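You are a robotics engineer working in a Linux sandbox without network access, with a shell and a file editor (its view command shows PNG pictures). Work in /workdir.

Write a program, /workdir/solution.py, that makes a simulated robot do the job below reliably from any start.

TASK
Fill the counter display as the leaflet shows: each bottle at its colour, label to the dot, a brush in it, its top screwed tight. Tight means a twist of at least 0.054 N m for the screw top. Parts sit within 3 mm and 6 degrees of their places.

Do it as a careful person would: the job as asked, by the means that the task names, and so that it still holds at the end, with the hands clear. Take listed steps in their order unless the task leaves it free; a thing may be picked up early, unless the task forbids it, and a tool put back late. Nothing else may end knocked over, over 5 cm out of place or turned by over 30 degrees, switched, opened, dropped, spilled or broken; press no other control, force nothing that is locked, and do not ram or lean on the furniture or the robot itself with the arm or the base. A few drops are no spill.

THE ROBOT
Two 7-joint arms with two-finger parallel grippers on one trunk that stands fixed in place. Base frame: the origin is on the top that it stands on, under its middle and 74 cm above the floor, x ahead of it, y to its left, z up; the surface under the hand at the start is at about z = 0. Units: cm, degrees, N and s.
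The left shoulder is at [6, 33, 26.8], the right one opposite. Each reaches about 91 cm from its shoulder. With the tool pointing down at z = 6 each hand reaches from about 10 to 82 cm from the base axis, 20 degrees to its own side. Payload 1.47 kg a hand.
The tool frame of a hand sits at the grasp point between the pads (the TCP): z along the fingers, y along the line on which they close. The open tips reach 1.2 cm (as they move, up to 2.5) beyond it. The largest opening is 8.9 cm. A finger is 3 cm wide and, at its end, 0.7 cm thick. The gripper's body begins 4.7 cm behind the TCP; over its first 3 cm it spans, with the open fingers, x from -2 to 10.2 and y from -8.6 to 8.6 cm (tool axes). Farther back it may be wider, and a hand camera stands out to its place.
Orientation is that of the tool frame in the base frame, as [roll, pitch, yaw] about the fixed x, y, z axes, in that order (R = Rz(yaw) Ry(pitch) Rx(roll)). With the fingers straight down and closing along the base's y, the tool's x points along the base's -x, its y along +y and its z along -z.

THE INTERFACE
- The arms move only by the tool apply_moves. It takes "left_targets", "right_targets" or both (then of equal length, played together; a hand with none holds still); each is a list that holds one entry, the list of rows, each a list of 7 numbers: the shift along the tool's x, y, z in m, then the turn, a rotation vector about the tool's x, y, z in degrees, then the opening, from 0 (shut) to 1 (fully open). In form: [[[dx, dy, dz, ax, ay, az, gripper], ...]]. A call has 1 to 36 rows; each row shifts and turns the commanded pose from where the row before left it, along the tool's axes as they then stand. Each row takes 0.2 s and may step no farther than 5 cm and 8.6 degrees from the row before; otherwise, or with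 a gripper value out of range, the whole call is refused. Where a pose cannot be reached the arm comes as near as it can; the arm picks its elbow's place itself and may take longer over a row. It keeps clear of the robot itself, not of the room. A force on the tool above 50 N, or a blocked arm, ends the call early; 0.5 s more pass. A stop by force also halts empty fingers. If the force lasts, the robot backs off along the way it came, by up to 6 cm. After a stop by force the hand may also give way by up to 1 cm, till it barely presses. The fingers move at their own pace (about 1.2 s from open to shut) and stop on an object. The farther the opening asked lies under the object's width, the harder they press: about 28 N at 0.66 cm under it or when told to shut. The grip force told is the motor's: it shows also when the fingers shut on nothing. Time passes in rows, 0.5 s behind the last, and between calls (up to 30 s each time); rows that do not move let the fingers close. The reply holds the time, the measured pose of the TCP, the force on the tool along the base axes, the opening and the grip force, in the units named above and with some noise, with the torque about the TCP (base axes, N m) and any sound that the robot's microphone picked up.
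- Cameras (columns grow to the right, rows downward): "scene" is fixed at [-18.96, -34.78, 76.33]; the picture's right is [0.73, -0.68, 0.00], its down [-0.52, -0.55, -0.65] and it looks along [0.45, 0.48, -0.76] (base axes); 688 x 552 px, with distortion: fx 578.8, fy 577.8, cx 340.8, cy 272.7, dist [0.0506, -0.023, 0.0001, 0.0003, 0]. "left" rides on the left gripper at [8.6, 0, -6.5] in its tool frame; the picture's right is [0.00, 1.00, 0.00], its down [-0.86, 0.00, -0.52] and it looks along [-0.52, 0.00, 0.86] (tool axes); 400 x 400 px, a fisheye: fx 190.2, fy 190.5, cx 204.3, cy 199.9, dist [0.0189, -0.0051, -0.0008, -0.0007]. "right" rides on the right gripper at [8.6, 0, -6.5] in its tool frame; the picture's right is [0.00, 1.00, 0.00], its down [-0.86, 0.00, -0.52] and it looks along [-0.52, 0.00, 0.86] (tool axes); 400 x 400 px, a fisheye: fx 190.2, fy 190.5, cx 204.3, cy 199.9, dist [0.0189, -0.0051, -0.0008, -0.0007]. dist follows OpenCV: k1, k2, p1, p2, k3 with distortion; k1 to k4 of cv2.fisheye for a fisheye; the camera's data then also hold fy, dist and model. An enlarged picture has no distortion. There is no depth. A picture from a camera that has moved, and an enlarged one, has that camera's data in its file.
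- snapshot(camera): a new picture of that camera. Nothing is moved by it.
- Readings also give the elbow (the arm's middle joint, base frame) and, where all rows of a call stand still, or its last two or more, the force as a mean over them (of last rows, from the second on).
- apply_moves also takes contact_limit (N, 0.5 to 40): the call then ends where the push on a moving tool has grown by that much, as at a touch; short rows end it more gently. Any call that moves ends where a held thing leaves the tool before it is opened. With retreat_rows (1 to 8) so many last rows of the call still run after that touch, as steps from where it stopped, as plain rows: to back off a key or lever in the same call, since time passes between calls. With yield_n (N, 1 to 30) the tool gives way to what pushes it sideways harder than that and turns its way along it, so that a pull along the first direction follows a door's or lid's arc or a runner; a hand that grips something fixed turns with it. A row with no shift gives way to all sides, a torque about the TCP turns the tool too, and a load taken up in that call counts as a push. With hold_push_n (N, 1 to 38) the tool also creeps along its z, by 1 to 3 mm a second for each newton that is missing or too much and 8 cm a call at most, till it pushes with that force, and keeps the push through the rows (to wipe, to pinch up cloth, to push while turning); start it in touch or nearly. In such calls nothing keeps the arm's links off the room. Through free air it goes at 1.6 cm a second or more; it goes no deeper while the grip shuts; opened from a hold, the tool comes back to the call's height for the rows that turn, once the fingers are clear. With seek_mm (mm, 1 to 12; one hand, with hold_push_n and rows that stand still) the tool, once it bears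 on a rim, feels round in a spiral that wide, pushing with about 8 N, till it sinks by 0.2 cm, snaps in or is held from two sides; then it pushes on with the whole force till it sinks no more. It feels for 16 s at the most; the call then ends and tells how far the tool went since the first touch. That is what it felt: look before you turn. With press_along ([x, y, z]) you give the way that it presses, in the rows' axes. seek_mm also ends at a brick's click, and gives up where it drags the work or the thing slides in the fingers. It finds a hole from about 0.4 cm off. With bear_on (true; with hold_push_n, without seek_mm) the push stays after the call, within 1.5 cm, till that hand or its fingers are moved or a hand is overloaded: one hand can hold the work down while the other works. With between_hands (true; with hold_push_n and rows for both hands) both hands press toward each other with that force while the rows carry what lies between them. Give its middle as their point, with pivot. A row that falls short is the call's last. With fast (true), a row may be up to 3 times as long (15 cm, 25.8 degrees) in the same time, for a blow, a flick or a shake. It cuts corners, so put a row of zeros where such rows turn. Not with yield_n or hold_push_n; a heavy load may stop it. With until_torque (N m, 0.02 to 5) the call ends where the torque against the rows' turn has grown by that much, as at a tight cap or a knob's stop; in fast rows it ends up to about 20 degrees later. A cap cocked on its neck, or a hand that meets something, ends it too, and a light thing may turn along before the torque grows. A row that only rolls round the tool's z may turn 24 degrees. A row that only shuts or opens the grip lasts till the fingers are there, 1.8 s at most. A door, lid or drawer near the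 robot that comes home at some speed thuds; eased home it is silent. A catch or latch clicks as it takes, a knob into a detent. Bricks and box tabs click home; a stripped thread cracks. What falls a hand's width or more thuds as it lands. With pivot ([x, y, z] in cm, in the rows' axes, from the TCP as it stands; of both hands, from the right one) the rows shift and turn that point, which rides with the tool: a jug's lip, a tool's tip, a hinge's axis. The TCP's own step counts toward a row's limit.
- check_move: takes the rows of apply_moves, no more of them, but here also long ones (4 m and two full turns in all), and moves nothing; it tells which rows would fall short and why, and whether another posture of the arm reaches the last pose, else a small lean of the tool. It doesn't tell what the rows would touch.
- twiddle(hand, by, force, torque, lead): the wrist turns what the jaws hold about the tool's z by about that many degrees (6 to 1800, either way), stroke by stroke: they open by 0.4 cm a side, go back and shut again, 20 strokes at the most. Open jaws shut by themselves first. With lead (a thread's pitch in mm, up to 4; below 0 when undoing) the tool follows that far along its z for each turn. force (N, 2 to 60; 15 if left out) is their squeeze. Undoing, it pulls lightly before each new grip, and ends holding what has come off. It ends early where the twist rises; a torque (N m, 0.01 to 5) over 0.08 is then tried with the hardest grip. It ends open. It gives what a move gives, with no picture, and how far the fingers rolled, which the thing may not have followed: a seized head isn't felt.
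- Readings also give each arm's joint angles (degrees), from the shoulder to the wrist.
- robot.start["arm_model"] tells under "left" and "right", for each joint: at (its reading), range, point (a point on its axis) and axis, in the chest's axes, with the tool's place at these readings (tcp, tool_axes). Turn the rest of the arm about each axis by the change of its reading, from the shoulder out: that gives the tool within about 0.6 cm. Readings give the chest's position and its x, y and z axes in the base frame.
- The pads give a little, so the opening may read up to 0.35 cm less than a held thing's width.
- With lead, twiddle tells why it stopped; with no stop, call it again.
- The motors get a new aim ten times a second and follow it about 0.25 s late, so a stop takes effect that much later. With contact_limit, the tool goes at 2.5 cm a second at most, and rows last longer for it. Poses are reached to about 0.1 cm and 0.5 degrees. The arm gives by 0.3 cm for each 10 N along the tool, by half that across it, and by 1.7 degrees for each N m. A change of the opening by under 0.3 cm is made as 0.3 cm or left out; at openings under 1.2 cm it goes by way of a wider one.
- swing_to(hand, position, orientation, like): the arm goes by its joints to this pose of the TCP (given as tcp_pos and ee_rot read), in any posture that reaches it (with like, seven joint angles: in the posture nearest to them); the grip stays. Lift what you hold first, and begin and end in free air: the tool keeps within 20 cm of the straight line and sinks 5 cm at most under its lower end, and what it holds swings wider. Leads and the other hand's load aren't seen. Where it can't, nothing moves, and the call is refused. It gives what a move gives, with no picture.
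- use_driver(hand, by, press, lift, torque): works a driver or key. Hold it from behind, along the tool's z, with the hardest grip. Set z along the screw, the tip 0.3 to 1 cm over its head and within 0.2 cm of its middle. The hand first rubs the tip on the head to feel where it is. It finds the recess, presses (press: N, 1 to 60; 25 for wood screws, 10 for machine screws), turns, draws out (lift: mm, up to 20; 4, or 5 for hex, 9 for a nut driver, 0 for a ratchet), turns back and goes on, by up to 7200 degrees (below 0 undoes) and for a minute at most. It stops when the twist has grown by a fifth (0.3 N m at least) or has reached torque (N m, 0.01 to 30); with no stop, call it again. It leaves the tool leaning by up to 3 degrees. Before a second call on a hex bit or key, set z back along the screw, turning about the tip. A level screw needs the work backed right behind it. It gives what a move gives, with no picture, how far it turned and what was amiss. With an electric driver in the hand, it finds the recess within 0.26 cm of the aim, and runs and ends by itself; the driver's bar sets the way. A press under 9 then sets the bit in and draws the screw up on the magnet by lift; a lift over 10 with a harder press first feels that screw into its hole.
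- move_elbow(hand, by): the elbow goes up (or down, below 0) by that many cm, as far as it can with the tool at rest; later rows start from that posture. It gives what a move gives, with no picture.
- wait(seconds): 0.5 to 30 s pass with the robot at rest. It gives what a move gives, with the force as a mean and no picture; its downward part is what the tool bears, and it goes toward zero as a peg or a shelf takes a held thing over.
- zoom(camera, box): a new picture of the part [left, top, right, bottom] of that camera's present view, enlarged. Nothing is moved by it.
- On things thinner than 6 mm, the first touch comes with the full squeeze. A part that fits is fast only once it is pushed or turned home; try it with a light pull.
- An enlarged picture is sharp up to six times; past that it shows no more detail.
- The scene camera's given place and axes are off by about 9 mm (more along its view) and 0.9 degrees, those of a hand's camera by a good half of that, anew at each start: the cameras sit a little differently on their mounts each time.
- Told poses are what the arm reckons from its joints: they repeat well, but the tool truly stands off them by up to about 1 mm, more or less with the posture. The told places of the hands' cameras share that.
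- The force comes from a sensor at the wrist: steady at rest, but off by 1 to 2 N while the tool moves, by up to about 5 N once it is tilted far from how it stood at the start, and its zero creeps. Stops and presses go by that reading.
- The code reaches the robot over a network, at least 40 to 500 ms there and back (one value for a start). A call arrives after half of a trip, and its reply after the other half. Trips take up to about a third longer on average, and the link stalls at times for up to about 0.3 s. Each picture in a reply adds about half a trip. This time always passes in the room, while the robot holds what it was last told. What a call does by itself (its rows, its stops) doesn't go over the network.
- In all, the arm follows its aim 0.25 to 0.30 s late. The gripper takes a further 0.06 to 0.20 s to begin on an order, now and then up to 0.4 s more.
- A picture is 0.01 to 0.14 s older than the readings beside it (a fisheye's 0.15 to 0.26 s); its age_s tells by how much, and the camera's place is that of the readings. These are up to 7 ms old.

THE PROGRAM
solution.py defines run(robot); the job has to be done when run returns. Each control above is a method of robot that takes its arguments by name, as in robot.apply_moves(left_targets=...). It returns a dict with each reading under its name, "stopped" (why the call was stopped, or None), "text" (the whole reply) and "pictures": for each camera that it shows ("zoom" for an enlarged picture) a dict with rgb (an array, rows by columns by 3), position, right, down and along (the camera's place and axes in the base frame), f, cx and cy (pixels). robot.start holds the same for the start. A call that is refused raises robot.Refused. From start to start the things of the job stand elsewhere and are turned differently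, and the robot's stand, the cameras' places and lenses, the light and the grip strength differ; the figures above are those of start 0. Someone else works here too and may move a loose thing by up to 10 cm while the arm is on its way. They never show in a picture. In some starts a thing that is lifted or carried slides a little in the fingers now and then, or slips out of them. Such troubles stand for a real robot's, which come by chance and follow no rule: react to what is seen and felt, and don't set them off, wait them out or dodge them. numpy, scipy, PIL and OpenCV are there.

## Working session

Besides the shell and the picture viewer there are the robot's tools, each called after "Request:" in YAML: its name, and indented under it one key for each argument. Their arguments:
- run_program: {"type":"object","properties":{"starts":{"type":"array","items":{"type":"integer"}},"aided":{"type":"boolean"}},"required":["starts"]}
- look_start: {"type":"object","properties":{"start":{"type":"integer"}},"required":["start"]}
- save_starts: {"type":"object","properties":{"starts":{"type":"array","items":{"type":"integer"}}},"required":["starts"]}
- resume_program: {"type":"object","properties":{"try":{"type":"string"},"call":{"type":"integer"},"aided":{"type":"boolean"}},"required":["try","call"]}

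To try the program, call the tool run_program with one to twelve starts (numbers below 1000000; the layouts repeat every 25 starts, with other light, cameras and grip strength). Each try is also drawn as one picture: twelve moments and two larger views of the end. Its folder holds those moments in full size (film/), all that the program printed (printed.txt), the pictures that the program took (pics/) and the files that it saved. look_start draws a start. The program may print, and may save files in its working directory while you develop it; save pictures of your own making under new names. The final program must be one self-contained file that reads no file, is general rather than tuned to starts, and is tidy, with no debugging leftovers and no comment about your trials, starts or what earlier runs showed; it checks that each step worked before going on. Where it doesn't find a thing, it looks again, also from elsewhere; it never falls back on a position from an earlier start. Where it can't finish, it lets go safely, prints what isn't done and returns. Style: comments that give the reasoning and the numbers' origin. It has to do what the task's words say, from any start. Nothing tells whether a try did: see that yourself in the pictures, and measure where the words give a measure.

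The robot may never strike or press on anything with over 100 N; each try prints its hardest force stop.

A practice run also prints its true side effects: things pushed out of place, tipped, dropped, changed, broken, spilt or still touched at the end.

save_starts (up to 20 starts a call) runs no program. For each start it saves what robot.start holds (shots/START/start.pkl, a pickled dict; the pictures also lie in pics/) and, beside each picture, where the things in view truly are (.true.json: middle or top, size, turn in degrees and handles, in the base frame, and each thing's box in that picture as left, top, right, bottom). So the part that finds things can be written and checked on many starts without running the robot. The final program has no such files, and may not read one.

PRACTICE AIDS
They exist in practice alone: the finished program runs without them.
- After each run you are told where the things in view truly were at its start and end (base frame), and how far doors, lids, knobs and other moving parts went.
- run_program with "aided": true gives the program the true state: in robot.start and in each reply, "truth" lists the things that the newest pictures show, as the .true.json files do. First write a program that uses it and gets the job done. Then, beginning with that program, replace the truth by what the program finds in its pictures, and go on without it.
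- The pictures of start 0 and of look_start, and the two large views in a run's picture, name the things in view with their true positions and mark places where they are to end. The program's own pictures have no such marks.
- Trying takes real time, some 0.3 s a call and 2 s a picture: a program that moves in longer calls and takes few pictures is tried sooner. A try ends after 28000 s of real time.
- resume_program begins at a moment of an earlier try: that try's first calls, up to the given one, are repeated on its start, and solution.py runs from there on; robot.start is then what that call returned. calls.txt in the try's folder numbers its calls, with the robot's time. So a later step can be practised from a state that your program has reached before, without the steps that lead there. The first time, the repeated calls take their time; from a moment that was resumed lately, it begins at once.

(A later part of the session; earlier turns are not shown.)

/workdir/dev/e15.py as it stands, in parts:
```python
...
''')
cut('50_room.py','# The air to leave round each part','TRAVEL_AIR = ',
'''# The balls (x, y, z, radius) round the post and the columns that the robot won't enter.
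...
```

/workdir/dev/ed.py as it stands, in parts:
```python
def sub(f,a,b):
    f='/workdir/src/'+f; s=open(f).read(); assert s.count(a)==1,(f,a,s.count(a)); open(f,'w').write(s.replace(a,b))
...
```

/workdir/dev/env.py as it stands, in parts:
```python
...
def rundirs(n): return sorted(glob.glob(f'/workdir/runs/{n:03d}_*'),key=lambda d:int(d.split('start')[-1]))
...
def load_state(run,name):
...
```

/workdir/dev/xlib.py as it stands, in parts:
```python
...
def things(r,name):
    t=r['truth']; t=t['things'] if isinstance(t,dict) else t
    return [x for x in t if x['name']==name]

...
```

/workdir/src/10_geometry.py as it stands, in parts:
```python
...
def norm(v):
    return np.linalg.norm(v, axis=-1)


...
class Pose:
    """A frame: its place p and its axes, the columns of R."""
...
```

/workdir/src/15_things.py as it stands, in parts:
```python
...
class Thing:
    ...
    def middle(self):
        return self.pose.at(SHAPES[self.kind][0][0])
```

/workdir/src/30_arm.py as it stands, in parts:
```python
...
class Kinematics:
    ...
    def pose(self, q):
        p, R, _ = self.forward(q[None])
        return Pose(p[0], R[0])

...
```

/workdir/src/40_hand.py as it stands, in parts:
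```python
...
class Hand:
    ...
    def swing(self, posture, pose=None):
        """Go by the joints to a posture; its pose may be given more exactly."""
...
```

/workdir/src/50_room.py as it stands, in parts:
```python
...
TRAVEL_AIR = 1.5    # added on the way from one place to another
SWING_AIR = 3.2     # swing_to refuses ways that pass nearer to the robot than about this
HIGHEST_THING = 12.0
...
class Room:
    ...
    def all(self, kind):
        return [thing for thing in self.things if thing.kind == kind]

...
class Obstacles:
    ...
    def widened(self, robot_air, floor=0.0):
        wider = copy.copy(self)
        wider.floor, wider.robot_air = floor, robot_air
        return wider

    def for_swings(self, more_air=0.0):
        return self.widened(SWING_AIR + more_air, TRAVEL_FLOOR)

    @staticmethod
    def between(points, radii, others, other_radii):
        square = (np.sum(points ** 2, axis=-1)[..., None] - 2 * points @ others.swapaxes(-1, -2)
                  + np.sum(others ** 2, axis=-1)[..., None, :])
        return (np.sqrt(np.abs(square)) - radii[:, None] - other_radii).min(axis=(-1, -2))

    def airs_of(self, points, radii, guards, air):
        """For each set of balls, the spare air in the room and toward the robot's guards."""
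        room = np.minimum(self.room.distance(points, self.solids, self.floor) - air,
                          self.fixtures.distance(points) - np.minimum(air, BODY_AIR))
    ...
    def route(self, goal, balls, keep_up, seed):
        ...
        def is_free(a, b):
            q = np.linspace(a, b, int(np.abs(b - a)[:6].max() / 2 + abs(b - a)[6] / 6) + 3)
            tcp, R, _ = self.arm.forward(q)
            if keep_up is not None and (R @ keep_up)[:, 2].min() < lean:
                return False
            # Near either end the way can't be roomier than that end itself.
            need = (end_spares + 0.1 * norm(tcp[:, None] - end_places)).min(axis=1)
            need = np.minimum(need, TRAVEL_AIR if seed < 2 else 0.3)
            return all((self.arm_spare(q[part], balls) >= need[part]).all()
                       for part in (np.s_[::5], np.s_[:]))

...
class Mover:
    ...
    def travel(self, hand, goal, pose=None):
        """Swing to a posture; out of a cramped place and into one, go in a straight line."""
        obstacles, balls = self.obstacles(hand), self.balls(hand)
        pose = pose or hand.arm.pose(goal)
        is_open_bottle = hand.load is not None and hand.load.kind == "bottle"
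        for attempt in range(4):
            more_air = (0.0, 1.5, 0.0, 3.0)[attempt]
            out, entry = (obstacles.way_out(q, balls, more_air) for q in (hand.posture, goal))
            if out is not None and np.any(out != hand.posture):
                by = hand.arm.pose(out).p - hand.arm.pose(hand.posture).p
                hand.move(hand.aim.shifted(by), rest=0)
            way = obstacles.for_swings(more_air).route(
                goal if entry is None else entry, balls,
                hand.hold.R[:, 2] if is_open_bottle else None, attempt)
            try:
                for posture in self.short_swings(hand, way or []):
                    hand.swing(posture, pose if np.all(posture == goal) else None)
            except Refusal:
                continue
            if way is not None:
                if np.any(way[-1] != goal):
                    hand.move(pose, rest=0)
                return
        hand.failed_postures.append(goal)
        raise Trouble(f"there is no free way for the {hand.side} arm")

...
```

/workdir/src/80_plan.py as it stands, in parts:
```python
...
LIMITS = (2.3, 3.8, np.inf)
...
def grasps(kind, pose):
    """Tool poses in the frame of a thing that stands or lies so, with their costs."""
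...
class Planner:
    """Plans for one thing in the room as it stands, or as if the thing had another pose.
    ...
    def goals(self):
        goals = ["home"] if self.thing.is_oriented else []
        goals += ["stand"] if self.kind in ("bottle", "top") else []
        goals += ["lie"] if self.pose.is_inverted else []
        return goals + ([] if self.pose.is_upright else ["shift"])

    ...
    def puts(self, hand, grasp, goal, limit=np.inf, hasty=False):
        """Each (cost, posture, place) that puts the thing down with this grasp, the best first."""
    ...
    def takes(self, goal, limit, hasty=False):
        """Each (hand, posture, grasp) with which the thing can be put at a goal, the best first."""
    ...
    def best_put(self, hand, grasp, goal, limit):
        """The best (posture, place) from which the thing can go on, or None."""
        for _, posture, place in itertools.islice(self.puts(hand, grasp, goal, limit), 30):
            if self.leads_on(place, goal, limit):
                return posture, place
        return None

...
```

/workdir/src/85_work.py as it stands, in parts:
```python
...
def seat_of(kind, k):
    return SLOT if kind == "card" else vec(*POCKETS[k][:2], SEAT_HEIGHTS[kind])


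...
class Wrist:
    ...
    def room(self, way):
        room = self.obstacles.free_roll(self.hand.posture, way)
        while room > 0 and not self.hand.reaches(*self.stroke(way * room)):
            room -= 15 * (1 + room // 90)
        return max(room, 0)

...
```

```bash
cd /workdir; cat src/90_job.py; cat dev/wrap.py dev/full.py dev/few.py dev/build.py dev/v7.py dev/env.py
```

```text
# ======================================================================================
# Finding the things, at first and again
# ======================================================================================

# The leaflet's steps in their order, and how many things each of them takes.
STEPS = {"bottle": 6, "brush": 6, "top": 6, "card": 1}


class Finder:
    def __init__(self, room, mover, eyes):
        self.room, self.mover, self.eyes = room, mover, eyes

    def lacks(self, *kinds):
        return any(len(self.room.all(kind)) < STEPS[kind] for kind in kinds)

    def look_round(self):
        """Find the display, learn the cameras on it, and map the table on both sides."""
        room, eyes = self.room, self.eyes
        for hand in room.hands:
            hand.move(hand.aim.raised(max(33 - hand.aim.p[2], 0)), rest=0)
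            eyes.add(hand.snapshot())
        display = eyes.find_display()
        for hand in sorted(room.hands, key=self.mover.cost_of):
            display = eyes.learn_camera(hand, display)
            side = np.sign(hand.arm.shoulder[1])
            for x, y in ((46, 8), (46, 32), (42, 54), (22, 38)):
                eyes.overview(x, display.p[1] + side * y, hands=[hand])
            eyes.overview(12, side * 14, hands=[hand])
        room.things = [Thing("display", display)]
        table = TableMap(eyes.survey)
        self.find_blocks(table)
        room.furniture.carve(eyes.survey, room.things)
        self.find_small_things(table)
        room.furniture.carve(eyes.survey, room.things)

    def find_blocks(self, table, kinds=("rack", "rest"), near=None):
        """Find the rack with its brushes and the rest with its card, or note that they moved."""
        for kind in kinds:
            known = self.room.all(kind)
            others = [thing for thing in self.room.things
                      if thing not in known and thing.base not in known]
            pose = table.find_block(kind, others, near, 15)
            if pose is not None and known:
                if abs(wrap(pose.yaw - known[0].pose.yaw)) > 90:
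                    pose = pose @ upright((0, 0, 0), 180)
                self.room.shift(known[0], pose)
            elif pose is not None:
                block = Thing(kind, pose)
                rider, seats = ("brush", RACK_HOLES) if kind == "rack" else ("card", [UP * 0.6])
                self.room.things += [block] + [Thing(rider, pose @ Pose(p), block) for p in seats]

    def find_at(self, spot):
        """Look closely at a spot. Tells if a thing was there that wasn't known."""
        thing = self.eyes.examine(spot * (1, 1, 0))
        if thing is None or not self.lacks(thing.kind) or any(
                norm(thing.middle - other.middle) < 1.5 for other in self.room.things):
            return False
        dbg("found", thing.kind, thing.middle, thing.pose.R[2, 2], truth_of(thing.kind, thing.middle))  # DBG
        self.room.things.append(thing)
        return True

    def find_small_things(self, table, near=None, most_misses=8):
        spots = table.spots(self.room.things)
        dbg("spots", np.array([score for score, _ in spots[:18]]))  # DBG
        for _, spot in spots:
            if not self.lacks("bottle", "brush", "top") or most_misses == 0:
                break
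            is_near = near is None or norm((spot - near)[:2]) < 16
            if is_near and all(norm((thing.middle - spot)[:2]) > 2.2 for thing in self.room.things):
                most_misses -= not self.find_at(spot)

    def map_again(self, near=None):
        """A new map, about a place or of the whole table."""
        self.eyes.survey = []
        if near is None:
            middle = self.room.all("display")[0].middle[1]
            places = [(x, middle + y) for y in range(-42, 43, 21) for x in (14, 30, 46)]
        else:
            x, y = np.clip(near[0], 14, 36), near[1]
            places = [(x - 6, y - 14), (x + 10, y - 10), (x, y), (x + 10, y + 10), (x - 6, y + 14)]
        for x, y in places:
            self.eyes.overview(x, y)
        self.room.furniture.carve(self.eyes.survey, self.room.things)
        return TableMap(self.eyes.survey)

    def search_table(self):
        table = self.map_again()
        self.find_blocks(table, [kind for kind in ("rack", "rest") if not self.room.all(kind)])
        self.find_small_things(table, most_misses=12)

    def find_again(self, thing, near):
        """A thing may have been moved by 10 cm, or have dropped from the hand."""
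        if thing.kind == "display":
            self.room.shift(thing, self.eyes.find_display(thing.pose))
            return
        if thing.base is not None and thing.home is None:
            block, before = thing.base, thing.base.pose
            self.find_blocks(self.map_again(block.middle), [block.kind], block.pose.p)
            if thing.troubles < 3 or before.gap(block.pose)[0] > 0.5:
                return
        self.room.things.remove(thing)
        if not self.find_at(near):
            self.find_small_things(self.map_again(near), near, most_misses=3)
        again = self.room.things[-1]
        if again.kind == thing.kind and norm(again.middle - thing.middle) < 0.5:
            again.has_stayed, again.troubles = True, thing.troubles


# ======================================================================================
# The job
# ======================================================================================

class Job:
    def __init__(self, robot):
        self.link = Link(robot)
        self.room = Room([Hand(self.link, side) for side in ("left", "right")])
        self.mover = Mover(self.room)
        self.eyes = Eyes(self.room, self.mover)
        self.finder = Finder(self.room, self.mover, self.eyes)
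        self.worker = Worker(self.room, self.mover, self.eyes)

    def done(self, kind):
        return [thing for thing in self.room.all(kind)
                if thing.home is not None and (kind != "top" or thing.is_tight)]

    def pocket_for(self, thing):
        """A bottle goes by its colour; brushes and tops go into the next open bottle."""
        others = self.room.all(thing.kind)
        free = sorted(set(range(len(POCKETS))) - {other.home for other in others})
        if thing.kind != "bottle":
            if _S.get("few"): free = [k for k in free if k in {b.home for b in self.room.all("bottle")}]  # DBG
            return free[0]
        loose = [bottle for bottle in others if bottle.home is None]
        dots = vec(*[np.median(self.eyes.dot_colours[k], axis=0) for k in free])
        _, best = linear_sum_assignment(norm(vec(*[b.colour for b in loose])[:, None] - dots))
        return free[best[loose.index(thing)]]

    def bring(self, thing):
        """One move of a thing: into the display if that can be done, else to a free place."""
        k = self.pocket_for(thing)
        hand = next((hand for hand in self.room.hands if hand.load is thing), None)
        if hand is None:
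            self.eyes.study(thing)
            planner = Planner(self.room, self.mover, thing, seat_of(thing.kind, k))
            plan = planner.best_take()
            if plan is None:    # more pictures may show more room, or the thing as it really is
                self.finder.map_again(thing.middle)
                raise Missing(thing, thing.middle)
            hand, posture, grasp = plan
            dbg("TAKE", thing.kind, k, thing.middle, hand.side, "lean", np.degrees(np.arccos(-grasp.R[2, 2] * 0.9999999)), posture.round())  # DBG
            self.worker.take(thing, hand, posture, grasp)
        planner = Planner(self.room, self.mover, thing, seat_of(thing.kind, k))
        plans = list(itertools.product(LIMITS, planner.goals()))
        # What didn't get home may sit askew in the fingers; it is better taken anew.
        for limit, goal in sorted(plans, key=lambda plan: hand.has_missed and plan[1] == "home"):
            plan = planner.best_put(hand, hand.hold.inverse(), goal, limit + 0.4)
            if plan: dbg("PUT", goal, limit, plan[1].p, plan[0].round())  # DBG
            if plan and goal == "home":
                return self.worker.insert(hand, *plan, k)
            if plan:
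                return self.worker.set_down(hand, *plan)
        self.put_back(hand)
        raise Trouble(f"there is no way on for the {thing.kind}")

    def put_back(self, hand):
        """Set a load down where it was taken from."""
        planner, place = Planner(self.room, self.mover, hand.load, None), hand.load.pose
        _, posture = planner.reach_to_put(hand, hand.hold.inverse(), place, "back")
        if posture is None:
            raise Trouble(f"there is no way back for the {hand.load.kind}")
        self.worker.set_down(hand, posture, place)

    def tighten(self, top):
        planner = Planner(self.room, self.mover, top, seat_of("top", top.home))
        _, grasp = next(grasps("top", Pose()))
        plans = [(cost + self.mover.cost_of(hand), hand, posture, place)
                 for hand in self.room.hands for cost, posture, place
                 in itertools.islice(planner.puts(hand, grasp, "screw"), 1)]
        if not plans:
            raise Trouble("no hand can turn a top")
        dbg("TIGHTEN", [(round(p[0], 1), p[1].side, p[2].round()) for p in plans])  # DBG
        self.worker.tighten(top, *min(plans, key=lambda plan: plan[0])[1:], grasp)

    def next_thing(self, kind):
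        """What a hand holds; else the nearest thing, leaving those that gave trouble for last."""
        here = (self.mover.working or self.room.hands[0]).pose.p
        held = [hand.load for hand in self.room.hands if hand.load is not None]
        waiting = held or [thing for thing in self.room.all(kind) if thing not in self.done(kind)]
        return min(waiting, default=None,
                   key=lambda thing: (thing.troubles, thing.home is None, norm(thing.middle - here)))

    def step(self, kind):
        """One of the leaflet's steps. After any trouble it looks again and plans anew."""
        missing, searches, troubles = None, 0, 0
        for _ in range(70):
            thing, count = self.next_thing(kind), len(self.done(kind))
            if count == STEPS[kind]:
                return
            if troubles > 12 or (thing is None and searches > 2):
                break
            try:
                if missing is not None:
                    missing, lost = None, missing
                    self.finder.find_again(lost.thing, lost.near)
                elif thing is None or (self.finder.lacks(kind) and searches == 0):
                    searches += 1
                    self.finder.search_table()
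                elif thing.home is not None:
                    self.tighten(thing)
                else:
                    self.bring(thing)
            except Trouble as trouble:
                dbg("TROUBLE", trouble); dump(self, "trouble")  # DBG
                missing = trouble if isinstance(trouble, Missing) else None
                troubles += 1
                if thing is not None:
                    thing.troubles += 1
            if len(self.done(kind)) > count:
                dbg("DONE", kind, count + 1, truth_of(kind, thing.middle))  # DBG
                searches = troubles = 0
                for hand in self.room.hands:
                    hand.failed_postures = []
        raise Trouble(f"a {kind} can't be found or brought to its place")

    def do(self):
        for tries_left in (2, 1, 0):
            try:
                self.finder.look_round()
                break
            except Trouble as trouble:
                dbg("TROUBLE", trouble)  # DBG
                self.eyes.forget()
                if not tries_left:
                    raise
        dump(self, "seen")  # DBG
        for kind in STEPS:
            self.step(kind)

    def withdraw(self):
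        """Set down what is still held, and take both arms up and away from the table."""
        for hand in self.room.hands:
            with contextlib.suppress(Trouble):
                if hand.load is not None:
                    self.put_back(hand)
        for hand in sorted(self.room.hands, key=self.mover.cost_of):
            with contextlib.suppress(Trouble):
                self.mover.park(hand, vec(60, 0, 0))


def run(robot):
    job = Job(robot)
    try:
        job.do()
        print("The display is filled.")
    except Trouble as trouble:
        left = [f"{count - len(job.done(kind))} x {kind}" for kind, count in STEPS.items()
                if len(job.done(kind)) < count]
        print(f"Not done: {', '.join(left)}, as {trouble}.")
    job.withdraw()
# ---- development wrapper ----
import pickle as _pk, time as _tm, sys as _sys, traceback as _tb
np.set_printoptions(precision=2,suppress=True,linewidth=250)
_S={'log':[],'t':0,'f':None,'truth':None,'link':None}
def dbg(*a):
    if _S['f'] is None: _S['f']=open('trace.txt','w')
    print('%.0f'%_S['t'],*[round(float(x),2) if isinstance(x,(float,np.floating)) else x for x in a],file=_S['f'],flush=True)
_call=Link.call
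def _logged(self,control,**a):
    _S['link']=self
    try: r=_call(self,control,**a)
    except Trouble as e:
        h=a.get('hand'); dbg('REFUSED',control,e,h and np.array(a.get('like',[])),h and self.readings[h+'_joint angles'],h and self.readings[('left' if h=='right' else 'right')+'_joint angles']); raise
    _S['t']=self.readings['time']; _S['n']=_S.get('n',0)+1
    if r.get('truth') is not None: _S['truth']=r['truth']
    odd=[l for l in r['text'].split('\n') if not l.startswith(('left_','right_','chest','time','left joints','right joints')) and 'changed by as much' not in l]
    odd=[l[:200] for l in odd]
    if odd and control not in('snapshot','zoom'): dbg('  TEXT',control,odd)
    if control in('snapshot','zoom'): _S['data']={k:v for k,v in list(r['pictures'].values())[0].items() if k!='rgb'}
    return r
Link.call=_logged
def _wrap_pic(name):
    f=getattr(Hand,name)
    def g(self,*a):
        p=f(self,*a)
        if p is not None:
            p.n=len(_S['log']); fr=_sys._getframe(1)
            _S['log'].append(dict(tag=fr.f_code.co_name,up=fr.f_back.f_code.co_name,side=self.side,data=_S['data'],tool=(p.tool.p,p.tool.R),truth=_S['truth'],t=_S['t'],args=a,q=self.posture,oq=np.array(self.link.readings[('left' if self.side=='right' else 'right')+'_joint angles']),w=self.opening,load=self.load and (self.load.kind,self.hold.p,self.hold.R),call=_S['n']))
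            _S.setdefault('mounts',{})[self.side]=self.mount
        return p
    setattr(Hand,name,g)
_wrap_pic('snapshot'); _wrap_pic('zoom')
def _finish(main):
    def run(robot):
        t0=_tm.time(); _S['start']={k:v for k,v in robot.start.items() if k!='pictures'}
        try: main(robot)
        except Exception: dbg(_tb.format_exc()); print(_tb.format_exc()[-600:])
        _pk.dump(dict(log=_S['log'],start=_S['start'],mounts={s:(m.place,m.twist) for s,m in _S.get('mounts',{}).items()}),open('log.pkl','wb')); dbg('END real',_tm.time()-t0,'cpu',_tm.process_time())
    return run
if 'run' in globals(): run=_finish(run)
def _state(job):
    def P(p): return p and (p.p,p.R)
    T=job.room.things
    return dict(things=[dict(kind=t.kind,pose=P(t.pose),base=T.index(t.base) if t.base in T else None,home=t.home,marks=t.marks,colour=t.colour) for t in T],
      hands=[dict(side=h.side,load=T.index(h.load) if h.load in T else None,hold=P(h.hold),asked=h.asked,failed=list(h.failed_postures),mount=(h.mount.place,h.mount.twist)) for h in job.room.hands],
      readings={k:v for k,v in job.link.readings.items() if k not in('pictures','truth')},sides=job.room.sides,field=job.room.furniture.field.astype(np.float16),working=job.mover.working and job.mover.working.side,dots=job.eyes.dot_colours)
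def dump(job,name):
    _S['k']=_S.get('k',0)+1
    if _S['k']<12: _pk.dump(_state(job),open('state_%s_%d.pkl'%(name,_S['t']),'wb'))
def truth_of(kind,near):
    N={'bottle':'square bottle','brush':'bottle brush insert','top':'screw top','card':'header card','display':'counter display'}
    T=[t for t in _S['truth'] or [] if t['name']==N[kind]]
    t=min(T,key=lambda t:norm(vec(*t['centre'])-near),default=None)
    return t and (vec(*t['centre'])-near,t['yaw'],t['tilt'])
_wd=Job.withdraw
def wd(self):
    _wd(self); d=self.room.all('display')[0]
    self.eyes.close_up(d.pose.at((0,3,5)),17,lambda v: abs(v[2]-.64)*4+3+3*v@d.pose.R[:,1],self.room.things)
    report(self); _wd(self)
Job.withdraw=wd

def _few(**counts):
    def do(self):
        self.finder.look_round(); dump(self,'seen'); _S['few']=True; _S['job']=self
        for kind,n in counts.items():
            if kind=='top' and _S.get('upright_first'):
                for t in self.room.all('top'): t.troubles=-1*t.pose.is_upright
            STEPS[kind]=n; self.step(kind)
    Job.do=do
def _truth(name,near):
    T=[t for t in _S['truth'] or [] if t['name']==name]
    return min(T,key=lambda t:norm(vec(*t['centre'])-near),default=None)
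def report(job):
    D=_truth('counter display',vec(0,0,0))
    if not D: return
    P=upright(vec(*D['centre'])*(1,1,0),D['yaw']); d=job.room.all('display')[0].pose
    if abs(wrap(P.yaw-d.yaw))>90: P=P@upright((0,0,0),180)
    P=P@Pose((0,-3.3,0))
    for name,y in (('square bottle',3.2),('bottle brush insert',3.2),('screw top',3.2),('header card',7.42)):
        out=[]
        for t in _S['truth']:
            c=P.local(t['centre'])
            if t['name']==name and abs(c[0])<16 and -2<c[1]<9: out.append('(%.1f %.1f z%.1f y%d t%d)'%((c[0]%5-2.5) if y<5 else c[0],c[1]-y,c[2],wrap(t['yaw']-D['yaw']),t['tilt']))
        dbg('REPORT',name,*out)
import sys,glob,re
def source(dbg=True):
    s=''.join(open(f).read() for f in sorted(glob.glob('/workdir/src/*.py')))
    if not dbg: s=''.join(l for l in s.splitlines(True) if '# DBG' not in l)
    return s.rstrip()+'\n'
if __name__=='__main__':
    if sys.argv[1]=='final': s=source(False)
    else: s=source()+'\n'+open('/workdir/dev/wrap.py').read()+''.join(open('/workdir/dev/'+f).read() for f in sys.argv[2:])
    open('/workdir/solution.py','w').write(s); compile(s,'solution.py','exec'); print(len(s.splitlines()),'lines')
from env import *
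for s,t,xy in ((101,1065,(6,6)),(105,1811,(17,31)),(105,1811,(-2,41)),(108,1212,(17,37)),(109,1472,(2,22)),(111,1305,(15,35))):
    d='/workdir/runs/028_start%d'%s
    fs=sorted(glob.glob(d+'/state_trouble_*'),key=lambda f:abs(int(f.split('_')[-1][:-4])-t))
    job=load_state(d,fs[0].split('state_')[1][:-4]); room=job.room
    for h in room.hands: h.failed_postures=[]
    th=min(room.all('top'),key=lambda t:norm(t.middle[:2]-xy)); pl=Planner(room,job.mover,th,seat_of('top',5)); out=[]; bad=[]
    for c,g in grasps('top',th.pose):
        for h in room.hands:
            cost,q=pl.reach_to_take(h,g); tool=th.pose@g; o=job.mover.obstacles(h,tool.p,[th]); b=hand_balls(width_in('top',g)+1.5)
            path=along_path([backed(tool),tool,tool.raised(7)],3,20); rm,rb,_=o.hand_airs(np.array([p.p for p in path]),np.array([p.R for p in path]),b)
            r0,b0,_=o.hand_airs(tool.p[None],tool.R[None],b)
            info='%s w%.1f lean%d h%d air %.1f/%.1f (at grasp %.1f/%.1f)'%(h.side[0],width_in('top',g),np.degrees(np.arccos(-tool.R[2,2]*.9999)),heading(-tool.R[:,2]),rm.min(),rb.min(),r0[0],b0[0])
            (out if q is not None else bad).append((cost if q is not None else -min(rb.min(),3)-min(rm.min(),0)*3,info))
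    print(s,th.middle[:2],int(heading(th.pose.R[:,2])))
    for c,i in sorted(out)[:2]: print('   ok %.1f'%c,i)
    for c,i in sorted(bad)[:2]: print('   no',i)
import sys,glob,pickle,time
sys.path.insert(0,'/workdir/dev')
import build
from mont import mont
exec(compile(build.source(),'sol','exec'))
def dbg(*a,**k): pass
np.set_printoptions(precision=2,suppress=True,linewidth=200)
def rpose(r,h): return Pose(r[h+'_tcp_pos'],Rotation.from_euler('xyz',r[h+'_ee_rot'],degrees=True).as_matrix())
def rundirs(n): return sorted(glob.glob(f'/workdir/runs/{n:03d}_*'),key=lambda d:int(d.split('start')[-1]))
class Run:
    def __init__(s,d):
        s.d=d; s.n=int(d.split('start')[-1]); P=pickle.load(open(d+'/log.pkl','rb')); s.log=P['log']; s.start=P['start']; s.mounts={}
        for h,(p,t) in P['mounts'].items(): m=s.mounts[h]=Mount(); m.place,m.twist=p,t
        s.files=sorted([f for f in glob.glob(d+'/pics/*.png') if '/000_' not in f],key=lambda f:int(f.split('/')[-1].split('_')[0]))[-len(s.log):]
    def pic(s,i):
        e=s.log[i]; p=Picture(dict(e['data'],rgb=cv2.imread(s.files[i])[:,:,::-1].copy()),Pose(*e['tool']),s.mounts[e['side']]); p.e=e; p.n=i; return p
    def truth(s):
        out=[]
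        for e in s.log:
            for t in e['truth'] or []:
                if not any(o['name']==t['name'] and norm(vec(*o['centre'])-t['centre'])<.8 for o in out): out.append(t)
        return out
def runs(*ns): return [Run(d) for n in ns for d in rundirs(n)]
def dump(*a): pass
def truth_of(*a): pass
def load_state(run,name):
    d=run.d if hasattr(run,'d') else run; S=pickle.load(open(sorted(glob.glob(f'{d}/state_{name}*.pkl'))[0],'rb')); st=pickle.load(open(d+'/log.pkl','rb'))['start']
    class R: start=dict(st,**S['readings'],pictures={'left':None,'right':None}); Refused=KeyError
    job=Job(R); room=job.room
    for t in S['things']:
        th=Thing(t['kind'],Pose(*t['pose'])); th.home,th.marks,th.colour=t['home'],t['marks'],t['colour']; room.things.append(th)
    for t,th in zip(S['things'],room.things): th.base=None if t['base'] is None else room.things[t['base']]
    for h,H in zip(S['hands'],room.hands):
        H.load=None if h['load'] is None else room.things[h['load']]; H.hold=h['hold'] and Pose(*h['hold']); H.asked=h['asked']; H.failed_postures=h['failed']; H.mount.place,H.mount.twist=h['mount']
        if H.side==S['working']: job.mover.working=H
    room.sides=S['sides']; job.eyes.dot_colours=S['dots']
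    if S['field'] is not None: room.furniture.field=S['field'].astype(float)
    return job
_S={}
```

```bash
cd /workdir; cat src/70_eyes.py; cat src/66_close.py; nproc; free -g | head -2; ls runs | tail -40
```

```text
# ======================================================================================
# Looking: where to hold a camera, and what its pictures add to the room
# ======================================================================================

SIGHT_LINES = [UP] + [level(yaw) * np.cos(np.radians(rise)) + UP * np.sin(np.radians(rise))
                      for rise in (72, 55, 40) for yaw in range(0, 360, 20)]
GOOD_FIT = 0.69     # things fit by 0.75 or more, a riser's leg by 0.65 at most


def from_above(line):
    return np.degrees(np.arccos(min(line[2], 1.0))) / 12


class Eyes:
    def __init__(self, room, mover):
        self.room, self.mover = room, mover
        self.forget()

    def forget(self):
        self.survey = []    # whole pictures of the table as it stands now
        self.dot_colours = [[] for _ in DOTS]

    def take_up(self, options, target, skip=(), sight=True):
        """Bring a hand to the best of (cost, (hand, pose)) that sees the target."""
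        obstacles = {hand: self.mover.obstacles(hand, target) for hand in self.room.hands}
        screens = {hand: self.mover.obstacles(hand, target, skip) for hand in self.room.hands}

        def solve(option):
            hand, pose = option
            if pose.p[2] - 2.5 < TRAVEL_FLOOR + 1:
                return None
            for cost, posture, _ in obstacles[hand].postures([pose], self.mover.balls(hand), 2):
                if not sight or screens[hand].sees(posture, pose.at(hand.mount.place), target):
                    return cost, (hand, posture, pose)
            return None

        options = [(cost + self.mover.cost_of(option[0]), option) for cost, option in options]
        for hand, posture, pose in itertools.islice(ranked(options, solve), 3):
            try:
                self.mover.go(hand, posture, pose, target)
                hand.move(pose, rest=0)
                return hand
            except Trouble as trouble:
                dbg("view failed", trouble)  # DBG
                continue
        return None

    def look_from(self, cameras, target, skip=(), hands=None, sight=True):
        """Hold a camera at the best of (cost, place), with the target clear of the fingers."""
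        options = []
        costs, places = vec(*[cost for cost, _ in cameras]), vec(*[p for _, p in cameras])
        for hand in hands or self.room.hands:
            if norm((target - hand.arm.shoulder)[:2]) > 85:
                continue
            for yaw, tilt in itertools.product(range(0, 360, 30), (10, -15, 35)):
                R = tool_down(yaw, tilt)
                right, down, along = ((target - places) @ R @ CAMERA_AXES).T
                sideways, upward = np.degrees(np.arctan2([right, -down], along))
                # The fingertips come into view 7 degrees under the picture's middle, and
                # the fisheye grows blurred toward its edge.
                cost = costs + (abs(tilt - 10) + np.hypot(sideways, upward)) / 80
                options += [(cost[i], (hand, Pose(places[i] - R @ hand.mount.place, R)))
                            for i in np.flatnonzero((np.abs(sideways) < 30) & (upward > 4)
                                                    & (upward < 38))]
        return self.take_up(options, target, skip, sight)

    def close_up(self, target, radius, cost_of_line, skip=()):
        """An enlarged picture, along the best line of sight that a camera can take up."""
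        cameras = [(cost_of_line(line) + more, target + (15 + radius + 8 * more) * line)
                   for line in SIGHT_LINES for more in (0, 1) if cost_of_line(line) < 5]
        hand = cameras and self.look_from(cameras, target, skip)
        return hand.zoom(target, radius) if hand else None

    def overview(self, x, y, height=38.0, hands=None):
        """Add a whole picture from about this place, looking down."""
        cameras = [(norm(vec(*shift)) / 6, vec(x, y, height) + shift)
                   for shift in itertools.product((0, 6), (-6, 0, 6), (0, 6))]
        hand = self.look_from(cameras, vec(x, y, 0), hands=hands, sight=False)
        return hand and self.add(hand.snapshot())

    def add(self, picture):
        self.survey.append(picture)
        # The walls can't stand nearer than the table reaches.
        points = grid(np.arange(5, 45, 2), np.arange(-120, 121), [0])[:, :, 0]
        seen = points[0, picture.sample(picture.bare, points).mean(axis=0) > 0.25, 1]
        self.room.sides = [min([self.room.sides[0], *seen + 1]),
                           max([self.room.sides[1], *seen - 1])]
        return picture

    def find_display(self, before=None):
        """The display's pose, from anywhere on the table or from near where it was before."""
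        y0 = 0 if before is None else before.p[1]
        yaws = range(0, 360, 4) if before is None else before.yaw + np.arange(-60, 61, 3)
        for x, y in ((30, 0), (30, 25), (30, -25), (15, 15), (15, -15), (40, 0)):
            picture = self.overview(x, y0 + y)
            pose = picture and search_display(picture, vec(22, y0 + y, 0), 32, yaws)
            if pose is not None and before is None:
                return pose
            if pose is not None:
                picture = self.close_up(pose.at((0, 0, DISPLAY_TOP)), 15,
                                        lambda line: from_above(line) / 2 + 2 * line @ pose.R[:, 1],
                                        self.room.things)
                dots = measure_dots(picture, pose, 1.5) if picture else {}
                if len(dots) > 3 and self.are_right(picture, dots):
                    return display_from_dots(dots, pose)
        raise Trouble("the display is not to be seen")

    def are_right(self, picture, dots):
        """A display that was moved by a whole pitch shows other colours at the same places."""
        return all(norm(colour_at(picture, dot + circle(0.4, 0))
                        - np.median(self.dot_colours[k], axis=0)) < 0.4 for k, dot in dots.items())

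    def learn_camera(self, hand, display):
        """Fit a camera's mount to the dots.

        Turning the hand shows where the camera sits beside the tool's axis, two heights
        show how far back, and going along the row shows how it is turned.
        """
        sightings = []
        for along, height, turned in ((-4, 15, -135), (4, 15, -45), (-4, 15, 45), (4, 15, 135),
                                      (-17, 28, 120), (17, 28, 60), (0, 28, -60)):
            middle = display.at((along, 1.5, 0))
            outward = heading(display.p - hand.arm.shoulder)
            options = [(distance / 2 + abs(more) / 10,
                        (hand, Pose(middle + distance * level(outward + way) + UP * height,
                                    tool_down(outward + turned + more))))
                       for distance in (0, 4, 8, 12) for way in (0, -60, 60, 180)
                       for more in (0, -20, 20) if distance or not way]
            if self.take_up(options, display.at((0, 0, DISPLAY_TOP)), sight=False) is None:
                continue
            whole = self.add(hand.snapshot())
            rough = search_display(whole, display.p, 2.5, display.yaw + np.arange(-8, 9, 4))
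            picture = hand.zoom(display.at((0, 0, DISPLAY_TOP)), 15)
            if rough is None or picture is None:
                continue
            for k, dot in measure_dots(picture, rough, 1.5).items():
                sightings.append((picture, k, picture.project(dot)))
                self.dot_colours[k].append(colour_at(picture, dot + circle(0.4, 0)))
        if (len({picture for picture, _, _ in sightings}) < 4
                or len({k for _, k, _ in sightings}) < len(DOTS)):
            raise Trouble(f"the {hand.side} camera saw too few dots")
        display, miss = calibrate(hand.mount, sightings, display)
        dbg("mount", hand.side, hand.mount.place, hand.mount.twist, display.p, display.yaw, len(sightings), round(miss, 3))  # DBG
        if miss > 0.06:
            raise Trouble(f"the {hand.side} camera's views of the dots don't agree")
        return display

    def examine(self, spot):
        """The small thing at a spot of the map, or None."""
        pictures = [self.close_up(spot + UP * 1.7, 5, from_above)]
        if pictures[0] is None:
            return None
        score, thing = recognise(pictures, spot, 2.0)
        first = unit(pictures[0].camera.p - spot)
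        if score > 0.45 and (score < 0.75 or first[2] < 0.85 or is_toppled(thing)):
            second = self.close_up(spot + UP * 1.7, 5,
                                   lambda line: from_above(line) / 2 + 4 * (line @ first > 0.9))
            pictures += [second] if second else []
            score, thing = recognise(pictures, spot, 2.0)
        if score < GOOD_FIT:
            return None
        if thing.kind == "bottle":
            thing.colour = polish_colour(pictures[0], thing)
        for picture in pictures:
            read_marks(picture, thing)
        return thing

    def confirm(self, picture, thing):
        """Measure a thing again where it is supposed to be."""
        if picture is None:
            raise Missing(thing, thing.middle)
        steepness = unit(picture.camera.p - thing.middle)[2]
        if thing.kind == "card":
            score, pose = locate_card(picture, thing)
        elif thing.kind == "bottle":
            score, pose = locate([picture], thing, [0], 0.2)
        else:
            score, pose = locate([picture], thing)
        dbg("confirm", thing.kind, score, pose.p - thing.pose.p, pose.gap(thing.pose)[1], steepness)  # DBG
        # Seen from low down, a thing stands against more than the table.
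        if score < (0.55 if steepness > 0.65 else 0.35):
            if thing.has_stayed:
                thing.has_stayed = False
                return
            raise Missing(thing, thing.middle)
        if thing.kind == "bottle":
            # Unless the view is steep, the neck hides the edge that tells how far off it is.
            pose = thing.pose.toward(pose, float(np.clip((steepness - 0.82) / 0.12, 0, 1)))
        elif steepness < 0.65 and thing.kind != "card":
            pose = thing.pose.toward(pose, 0.5)
        thing.pose = pose

    def study(self, thing):
        """Look at the card's face, and at other things until the label or open end is known."""
        if thing.kind == "card":
            picture = self.close_up(thing.middle, 11, skip=[thing, thing.base],
                                    cost_of_line=lambda v: 4 - 4 * abs(v @ thing.pose.R[:, 1]))
            self.confirm(picture, thing)
        for _ in range(3):
            if thing.is_oriented:
                return
            normals = vec(*[face.R[:, 2] for face in faces(thing)])[np.isnan(thing.marks)]

            def cost_of_line(line):
                facing = normals @ line
                return 5.5 - 3.5 * np.sum(np.minimum(facing[facing > 0.42], 0.6))

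            picture = self.close_up(thing.middle, 4.5, cost_of_line, [thing])
            if picture is None:
                return
            read_marks(picture, thing)
            dbg("marks", thing.kind, thing.marks)  # DBG

    def measure_display(self, hand, near):
        """Set the display's pose from the dots that a hand sees about a place in it."""
        display = self.room.all("display")[0]
        dots = {}
        for x, radius in ((near[0], 9), (0.6 * near[0], 15)):
            picture = hand.zoom(display.pose.at((x, 0.5, DISPLAY_TOP)), radius)
            more = measure_dots(picture, display.pose, 0.8) if picture else {}
            if not self.are_right(picture, more):
                raise Missing(display, display.middle)
            dots.update(more)
            if len(dots) >= 2:
                break
        if not dots:
            hand.failed_postures.append(hand.posture)
            raise Missing(display, display.middle)
        pose = display_from_dots(dots, display.pose)
        dbg("dots", list(dots), pose.local(display.pose.at(near)) - near, wrap(pose.yaw - display.pose.yaw))  # DBG
        self.room.shift(display, pose)


# ======================================================================================
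# Small things in enlarged pictures: what they are, where, and which way round
# ======================================================================================

def cylinder(radius, bottom, top):
    return np.vstack([circle(radius, bottom), circle(radius, top)])


# The convex part of each thing that stands out (of a bottle, the polish in its glass),
# and the faint parts that tell its ends apart.
CORES = {"bottle": box_corners((2.44, 2.44, 3.06)) + (0, 0, 1.83),
         "top": cylinder(TOP_WIDTH / 2, 0, TOP_LENGTH),
         "brush": cylinder(HEAD_WIDTH / 2, BRUSH_LENGTH - 1, BRUSH_LENGTH),
         "card": box_corners((CARD_LENGTH, CARD_THICKNESS, 9.8)) + (0, 0, 6.1)}
STEMS = {"bottle": cylinder(0.65, 3.7, BOTTLE_HEIGHT), "brush": cylinder(0.17, 0, 4.2)}

# How a thing can rest with its core over the origin, and the yaws that look different.
LYING = {"bottle": Pose((-1.83, 0, BOTTLE_WIDTH / 2), rot("y", 90)),
         "top": Pose((-TOP_LENGTH / 2, 0, TOP_WIDTH / 2), rot("y", 90)),
         "brush": Pose((-4.7, 0, 0.15), rot("y", 84))}
ON_EDGE = Pose((-1.83, 0, BOTTLE_DIAGONAL / 2), rot("y", 90) @ rot("z", 45))
STANCES = [("bottle", Pose(), range(0, 90, 10)), ("bottle", LYING["bottle"], range(0, 360, 10)),
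           ("bottle", ON_EDGE, range(0, 360, 10)), ("brush", LYING["brush"], range(0, 360, 6)),
           ("top", Pose(), [0]), ("top", LYING["top"], range(0, 180, 10))]


def plain_part(thing):
    """The core's points that can be relied on: a bottle's glass sides mirror the table."""
    points = CORES[thing.kind]
    if thing.kind == "bottle":
        heights = thing.pose.at(points)[:, 2]
        return points[heights > heights.mean() - 0.3]
    return points


def match_shape(views, thing, turns, reach):
    """The score and pose, near a thing's own, at which its silhouettes fit the views best."""
    pitch, half = 0.1, 60
    middle = thing.pose.at(plain_part(thing).mean(axis=0))
    points = patch(middle, reach + 6, pitch, middle[2])
    shown = [np.where(picture.inside(picture.project(points)), picture.sample(image, points), 0.3)
             for picture, image in views]
    stem = [STEMS[thing.kind]] if thing.kind in STEMS and thing.base is None else []
    stance = thing.pose.shifted(-middle * (1, 1, 0))

    def shadow(parts, pose, eye):
        mask = np.zeros((2 * half + 1,) * 2, np.float32)
        for part in parts:
            rays = pose.at(part) - eye
            on_plane = eye + rays * (middle[2] - eye[2]) / rays[:, 2:]
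            cells = (on_plane - middle)[:, 1::-1] / pitch + half
            cv2.fillConvexPoly(mask, cv2.convexHull(np.int32(cells * 8)), 1, shift=3)
        return mask

    def scores(yaw):
        pose, total = upright(middle * (1, 1, 0), yaw) @ stance, 0.0
        for (picture, _), image in zip(views, shown):
            plain = shadow([plain_part(thing)] + stem, pose, picture.camera.p)
            whole = shadow([CORES[thing.kind]] + stem, pose, picture.camera.p)
            rim = cv2.dilate(whole, np.ones((3, 3)), iterations=4) - whole
            total = total + correlate(image, contrast(plain + whole, rim)) / len(views)
        return total

    score, place = best_place(points, scores, turns, middle, reach)
    return score, place @ stance


def locate(pictures, thing, turns=(-10, 0, 10), reach=1.0):
    """A small thing's pose near its supposed one, and how well that fits, from 0 to 1."""
    views = [(picture, picture.tinted) for picture in pictures]
    if thing.base is not None:      # a brush's head, against the wood of the rack
        wood = thing.pose.at(circle(1.6, RACK_TOP - thing.pose.p[2]))
        views = [(p, p.unlike(np.median(p.sample(p.tint, wood), axis=0))) for p in pictures]
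    is_round = thing.kind != "bottle" and abs(thing.pose.R[2, 2]) > 0.9
    score, pose = match_shape(views, thing, [0] if is_round else turns, reach)
    pose, fitting, growth = fit_outline(views, plain_part(thing), pose, 2 if is_round else 3,
                                        far_only=thing.kind == "bottle")
    return (score + fitting * (abs(growth) < 0.12)) / 2, pose


def locate_card(picture, card):
    pale = np.minimum(picture.tinted, np.exp(picture.logs.min(axis=2) - picture.table[1]))
    pose, fitting, _ = fit_outline([(picture, pale)], CORES["card"], card.pose,
                                   reaches=(1.0, 0.6, 0.3, 0.2, 0.12))
    return fitting, pose


def is_toppled(thing):
    return thing.kind != "top" and not thing.pose.is_upright


def recognise(pictures, near, reach):
    """How well the likeliest small thing about here fits, and that thing."""
    found = []
    for kind, stance, yaws in STANCES:
        score, pose = locate(pictures, Thing(kind, stance.shifted(near * (1, 1, 0))), yaws, reach)
        found.append((score, Thing(kind, pose)))
    dbg("recognise", near, np.array([score for score, _ in found]))  # DBG
    # From above, a standing bottle looks much like a lying one, which is far less likely.
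    return max(found, key=lambda pair: pair[0] - 0.08 * is_toppled(pair[1]))


def inked(picture, face):
    """How much fine dark print a face bears: 1 or more on a label, under 0.4 on glass."""
    steps = np.linspace(-0.78, 0.78, 48)
    bright = picture.sample(picture.logs, face.at(grid(steps, steps, [0])[:, :, 0])).mean(axis=2)
    lines = cv2.morphologyEx(cv2.blur(bright, (1, 5)), cv2.MORPH_BLACKHAT, np.ones((1, 17)))
    return float(lines.mean()) / 0.06


def hollow(picture, face):
    """How much darker a bore is than its rim: 1 or more at a top's open end."""
    bore, rim = (picture.sample(picture.logs, face.at(circle(radius, 0))).mean(axis=1)
                 for radius in (0.45, 0.78))
    return float(np.median(rim - bore)) / 0.22


END_FOR_END = Pose((0, 0, TOP_LENGTH), rot("y", 180))

# The turns that leave a thing's shape as it is, the face (z outward) that tells them apart,
# and the measure of what marks that face.
MARKS = {"bottle": ([upright((0, 0, 0), 90 * k) for k in range(4)],
                    Pose((0, -BOTTLE_WIDTH / 2, 2.15), rot("x", 90)), inked),
         "top": ([Pose(), END_FOR_END], Pose((0, 0, 0), rot("x", 180)), hollow)}


def faces(thing):
    turns, face, _ = MARKS[thing.kind]
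    return [thing.pose @ turned @ face for turned in turns]


def read_marks(picture, thing):
    """Note what a picture shows of a thing's faces. Tells if that turned the thing's frame."""
    if thing.kind not in MARKS:
        return False
    turns, _, measure = MARKS[thing.kind]
    # A top's rim is so narrow that its place has to be taken from this very picture.
    seen = Thing("top", locate([picture], thing)[1]) if thing.kind == "top" else thing
    for k, face in enumerate(faces(seen)):
        if unit(picture.camera.p - face.p) @ face.R[:, 2] > 0.33:
            thing.marks[k] = np.fmax(thing.marks[k], measure(picture, face))
    best = int(np.nan_to_num(thing.marks, nan=0.5).argmax())
    thing.pose, thing.marks = thing.pose @ turns[best], np.roll(thing.marks, -best)
    return best != 0


def colour_at(picture, points):
    """A colour as its way from grey, at most 1 long and free of the picture's own cast."""
    tint = np.median(picture.sample(picture.tint, points), axis=0) - picture.table[0] + TABLE_TINT
    away = (tint - GREY_TINT) * (1.15, 1.0)
    return away / (norm(away) + 0.3)


def polish_colour(picture, bottle):
    if not bottle.pose.is_upright:  # near its foot, where no label covers the polish
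        return colour_at(picture, bottle.pose.at((0, 0, 0.75)) + circle(0.25, 1.2))
    upper = bottle.pose.at(plain_part(bottle))
    return colour_at(picture, upper.mean(axis=0) + circle(0.98, 0))


2
               total        used        free      shared  buff/cache   available
Mem:               3           0           3           0           0           3
026_start14
026_start3
026_start7
026_start9
027_start0
027_start14
027_start3
027_start7
028_start100
028_start101
028_start102
028_start103
028_start104
028_start105
028_start106
028_start107
028_start108
028_start109
028_start110
028_start111
029_start112
029_start113
029_start114
029_start115
029_start116
029_start117
029_start118
029_start119
029_start120
029_start121
029_start122
029_start123
030_start113
030_start115
031_start112
031_start113
031_start121
032_start112
033_start112
034_start121
```

```bash
cd /workdir; cp -r src src_bak5; cat dev/ed.py; cd dev; cat > e1.py <<'EOF'
from ed import *
f='50_room.py'
sub(f,"SWING_AIR = 3.2     # swing_to refuses ways that pass nearer to the robot than about this","SWING_AIR = 1.5     # a swing strays from the planned way, as the robot picks its own posture")
sub(f,"""            # Near either end the way can't be roomier than that end itself.
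            need = (end_spares + 0.1 * norm(tcp[:, None] - end_places)).min(axis=1)
""","""            # Near either end the way can't be roomier than that end itself.
            gain = 0.1 + 0.1 * np.maximum(-end_spares, 0)
            need = (end_spares + gain * norm(tcp[:, None] - end_places)).min(axis=1)
""")
sub(f,"""                    hand.swing(posture, pose if np.all(posture == goal) else None)
""","""                    self.swing(hand, posture, pose if np.all(posture == goal) else None)
""")
sub(f,"""    @staticmethod
    def short_swings(hand, way):""","""    def swing(self, hand, posture, pose, halvings=2):
        \"\"\"What the robot refuses in one swing, it often does in two.\"\"\"
        try:
            hand.swing(posture, pose)
        except Refusal:
            if not halvings or np.abs(posture - hand.posture).max() < 10:
                raise
            self.swing(hand, (hand.posture + posture) / 2, None, halvings - 1)
            self.swing(hand, posture, pose, halvings - 1)

    @staticmethod
    def short_swings(hand, way):""")
EOF
python3 e1.py
cat > feas.py <<'EOF'
from env import *
import sys
def layouts():
    L={}
    for n in (21,22,23,24,25,26,27,28,29):
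        for d in rundirs(n):
            if glob.glob(d+'/state_seen*'): L[int(d.split('start')[-1])%25]=d
    return L
if __name__=='__main__':
  L=layouts(); what=sys.argv[1]
  for k in ([int(a) for a in sys.argv[2:]] or sorted(L)):
    job=load_state(L[k],'seen'); room=job.room; D=room.all('display')[0]; t0=time.time(); out=[]
    if what=='screw':
        # final state: everything in the display
        for kind in('bottle','brush','top'):
            for i,t in enumerate(room.all(kind)[:6]): t.pose=D.pose@Pose(seat_of(kind,i)); t.base=D; t.home=i
        for i,top in enumerate(room.all('top')[:6]):
            try: c=job.screw_plans(top); c=min(c,key=lambda p:p[0]) if c else None
            except AttributeError:
                pl=Planner(room,job.mover,top,seat_of('top',i)); _,g=next(grasps('top',Pose()))
                c=[(cost,h) for h in room.hands for cost,_,_ in itertools.islice(pl.puts(h,g,'screw'),1)]; c=min(c,key=lambda p:p[0]) if c else None
            out.append('%s%.1f'%(c[1].side[0],c[0]) if c else 'NONE%s'%top.middle[:2].round(1))
    else:
        for t in list(room.all(what)):
            t.marks[:]=0; t.marks[0]=2
            pl=Planner(room,job.mover,t,seat_of(what,2)); got=None
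            for limit,goal in itertools.product(LIMITS,pl.goals()):
                for hand,posture,grasp in itertools.islice(pl.takes(goal,limit),6):
                    if pl.best_put(hand,grasp,goal,limit): got=(goal,limit); break
                if got: break
            out.append('%s%d'%(got[0][:2],LIMITS.index(got[1])) if got else 'NONE%s'%t.middle[:2].round(1))
            room.things.remove(t) if got else None
    print(k,L[k][-12:],*out,'%.0fs'%(time.time()-t0),flush=True)
EOF
time python3 feas.py screw
```

```text
def sub(f,a,b):
    f='/workdir/src/'+f; s=open(f).read(); assert s.count(a)==1,(f,a,s.count(a)); open(f,'w').write(s.replace(a,b))
def cut(f,a,b,new):
    """replace from the start of a up to (not including) b"""
    f='/workdir/src/'+f; s=open(f).read(); assert s.count(a)==1,(f,a,s.count(a)); i=s.index(a); j=s.index(b,i+1) if b else len(s); open(f,'w').write(s[:i]+new+s[j:])
0 028_start100 l0.5 r0.6 r0.6 r0.6 r0.6 r0.6 7s
1 028_start101 l0.9 l0.8 l0.7 l0.6 l0.7 l1.5 8s
2 028_start102 r0.5 r0.4 r0.5 r0.7 l0.7 l0.8 7s
3 028_start103 l1.4 l1.3 l0.7 r0.7 r0.6 r0.7 7s
4 028_start104 r0.7 r0.6 r0.6 r0.5 r0.4 r0.5 7s
5 028_start105 r1.1 r0.7 r0.6 r0.5 r0.6 r0.6 6s
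6 028_start106 r0.8 r0.7 r0.6 r0.6 l0.8 l1.9 6s
7 028_start107 r1.5 r0.7 l0.5 l0.5 l0.6 r0.5 7s
8 028_start108 r1.6 r0.5 r0.6 r0.7 r0.7 r0.7 7s
9 028_start109 r2.5 r0.6 r0.6 r0.6 r0.7 r0.8 6s
10 028_start110 r1.7 r0.7 r0.7 r0.7 r0.6 r0.6 7s
11 028_start111 r1.4 r0.6 l0.4 l0.3 l0.4 l0.5 7s
12 029_start112 r0.7 r0.6 r0.6 l0.6 l1.1 l1.2 6s
13 029_start113 r0.7 l0.6 l0.6 l0.6 r0.5 r0.4 7s
14 029_start114 r0.7 r0.6 r0.6 r0.6 r0.5 r0.6 7s
15 029_start115 r0.5 r0.4 r0.6 l1.3 l1.4 l1.7 5s
16 029_start116 NONE[  5.  -20.3] l2.3 l1.7 l0.7 r0.5 r0.5 5s
17 029_start117 r0.6 r0.6 r0.6 r0.6 r0.5 l1.6 7s
18 029_start118 r0.7 r0.6 r0.6 r0.6 r0.5 r0.4 7s
19 029_start119 l0.7 l0.6 l0.5 r0.6 r0.5 r1.5 7s
20 029_start120 r1.8 r0.6 l0.6 l0.6 l0.6 l0.7 6s
21 029_start121 r1.2 r1.2 r0.7 l0.5 l0.5 l0.6 6s
22 029_start122 r0.8 l0.8 l0.8 l1.0 r1.7 r2.1 6s
23 029_start123 r1.6 l0.6 l0.6 l0.6 l0.6 r3.0 6s
real	2m39.363s
user	2m38.871s
sys	0m0.544s
```

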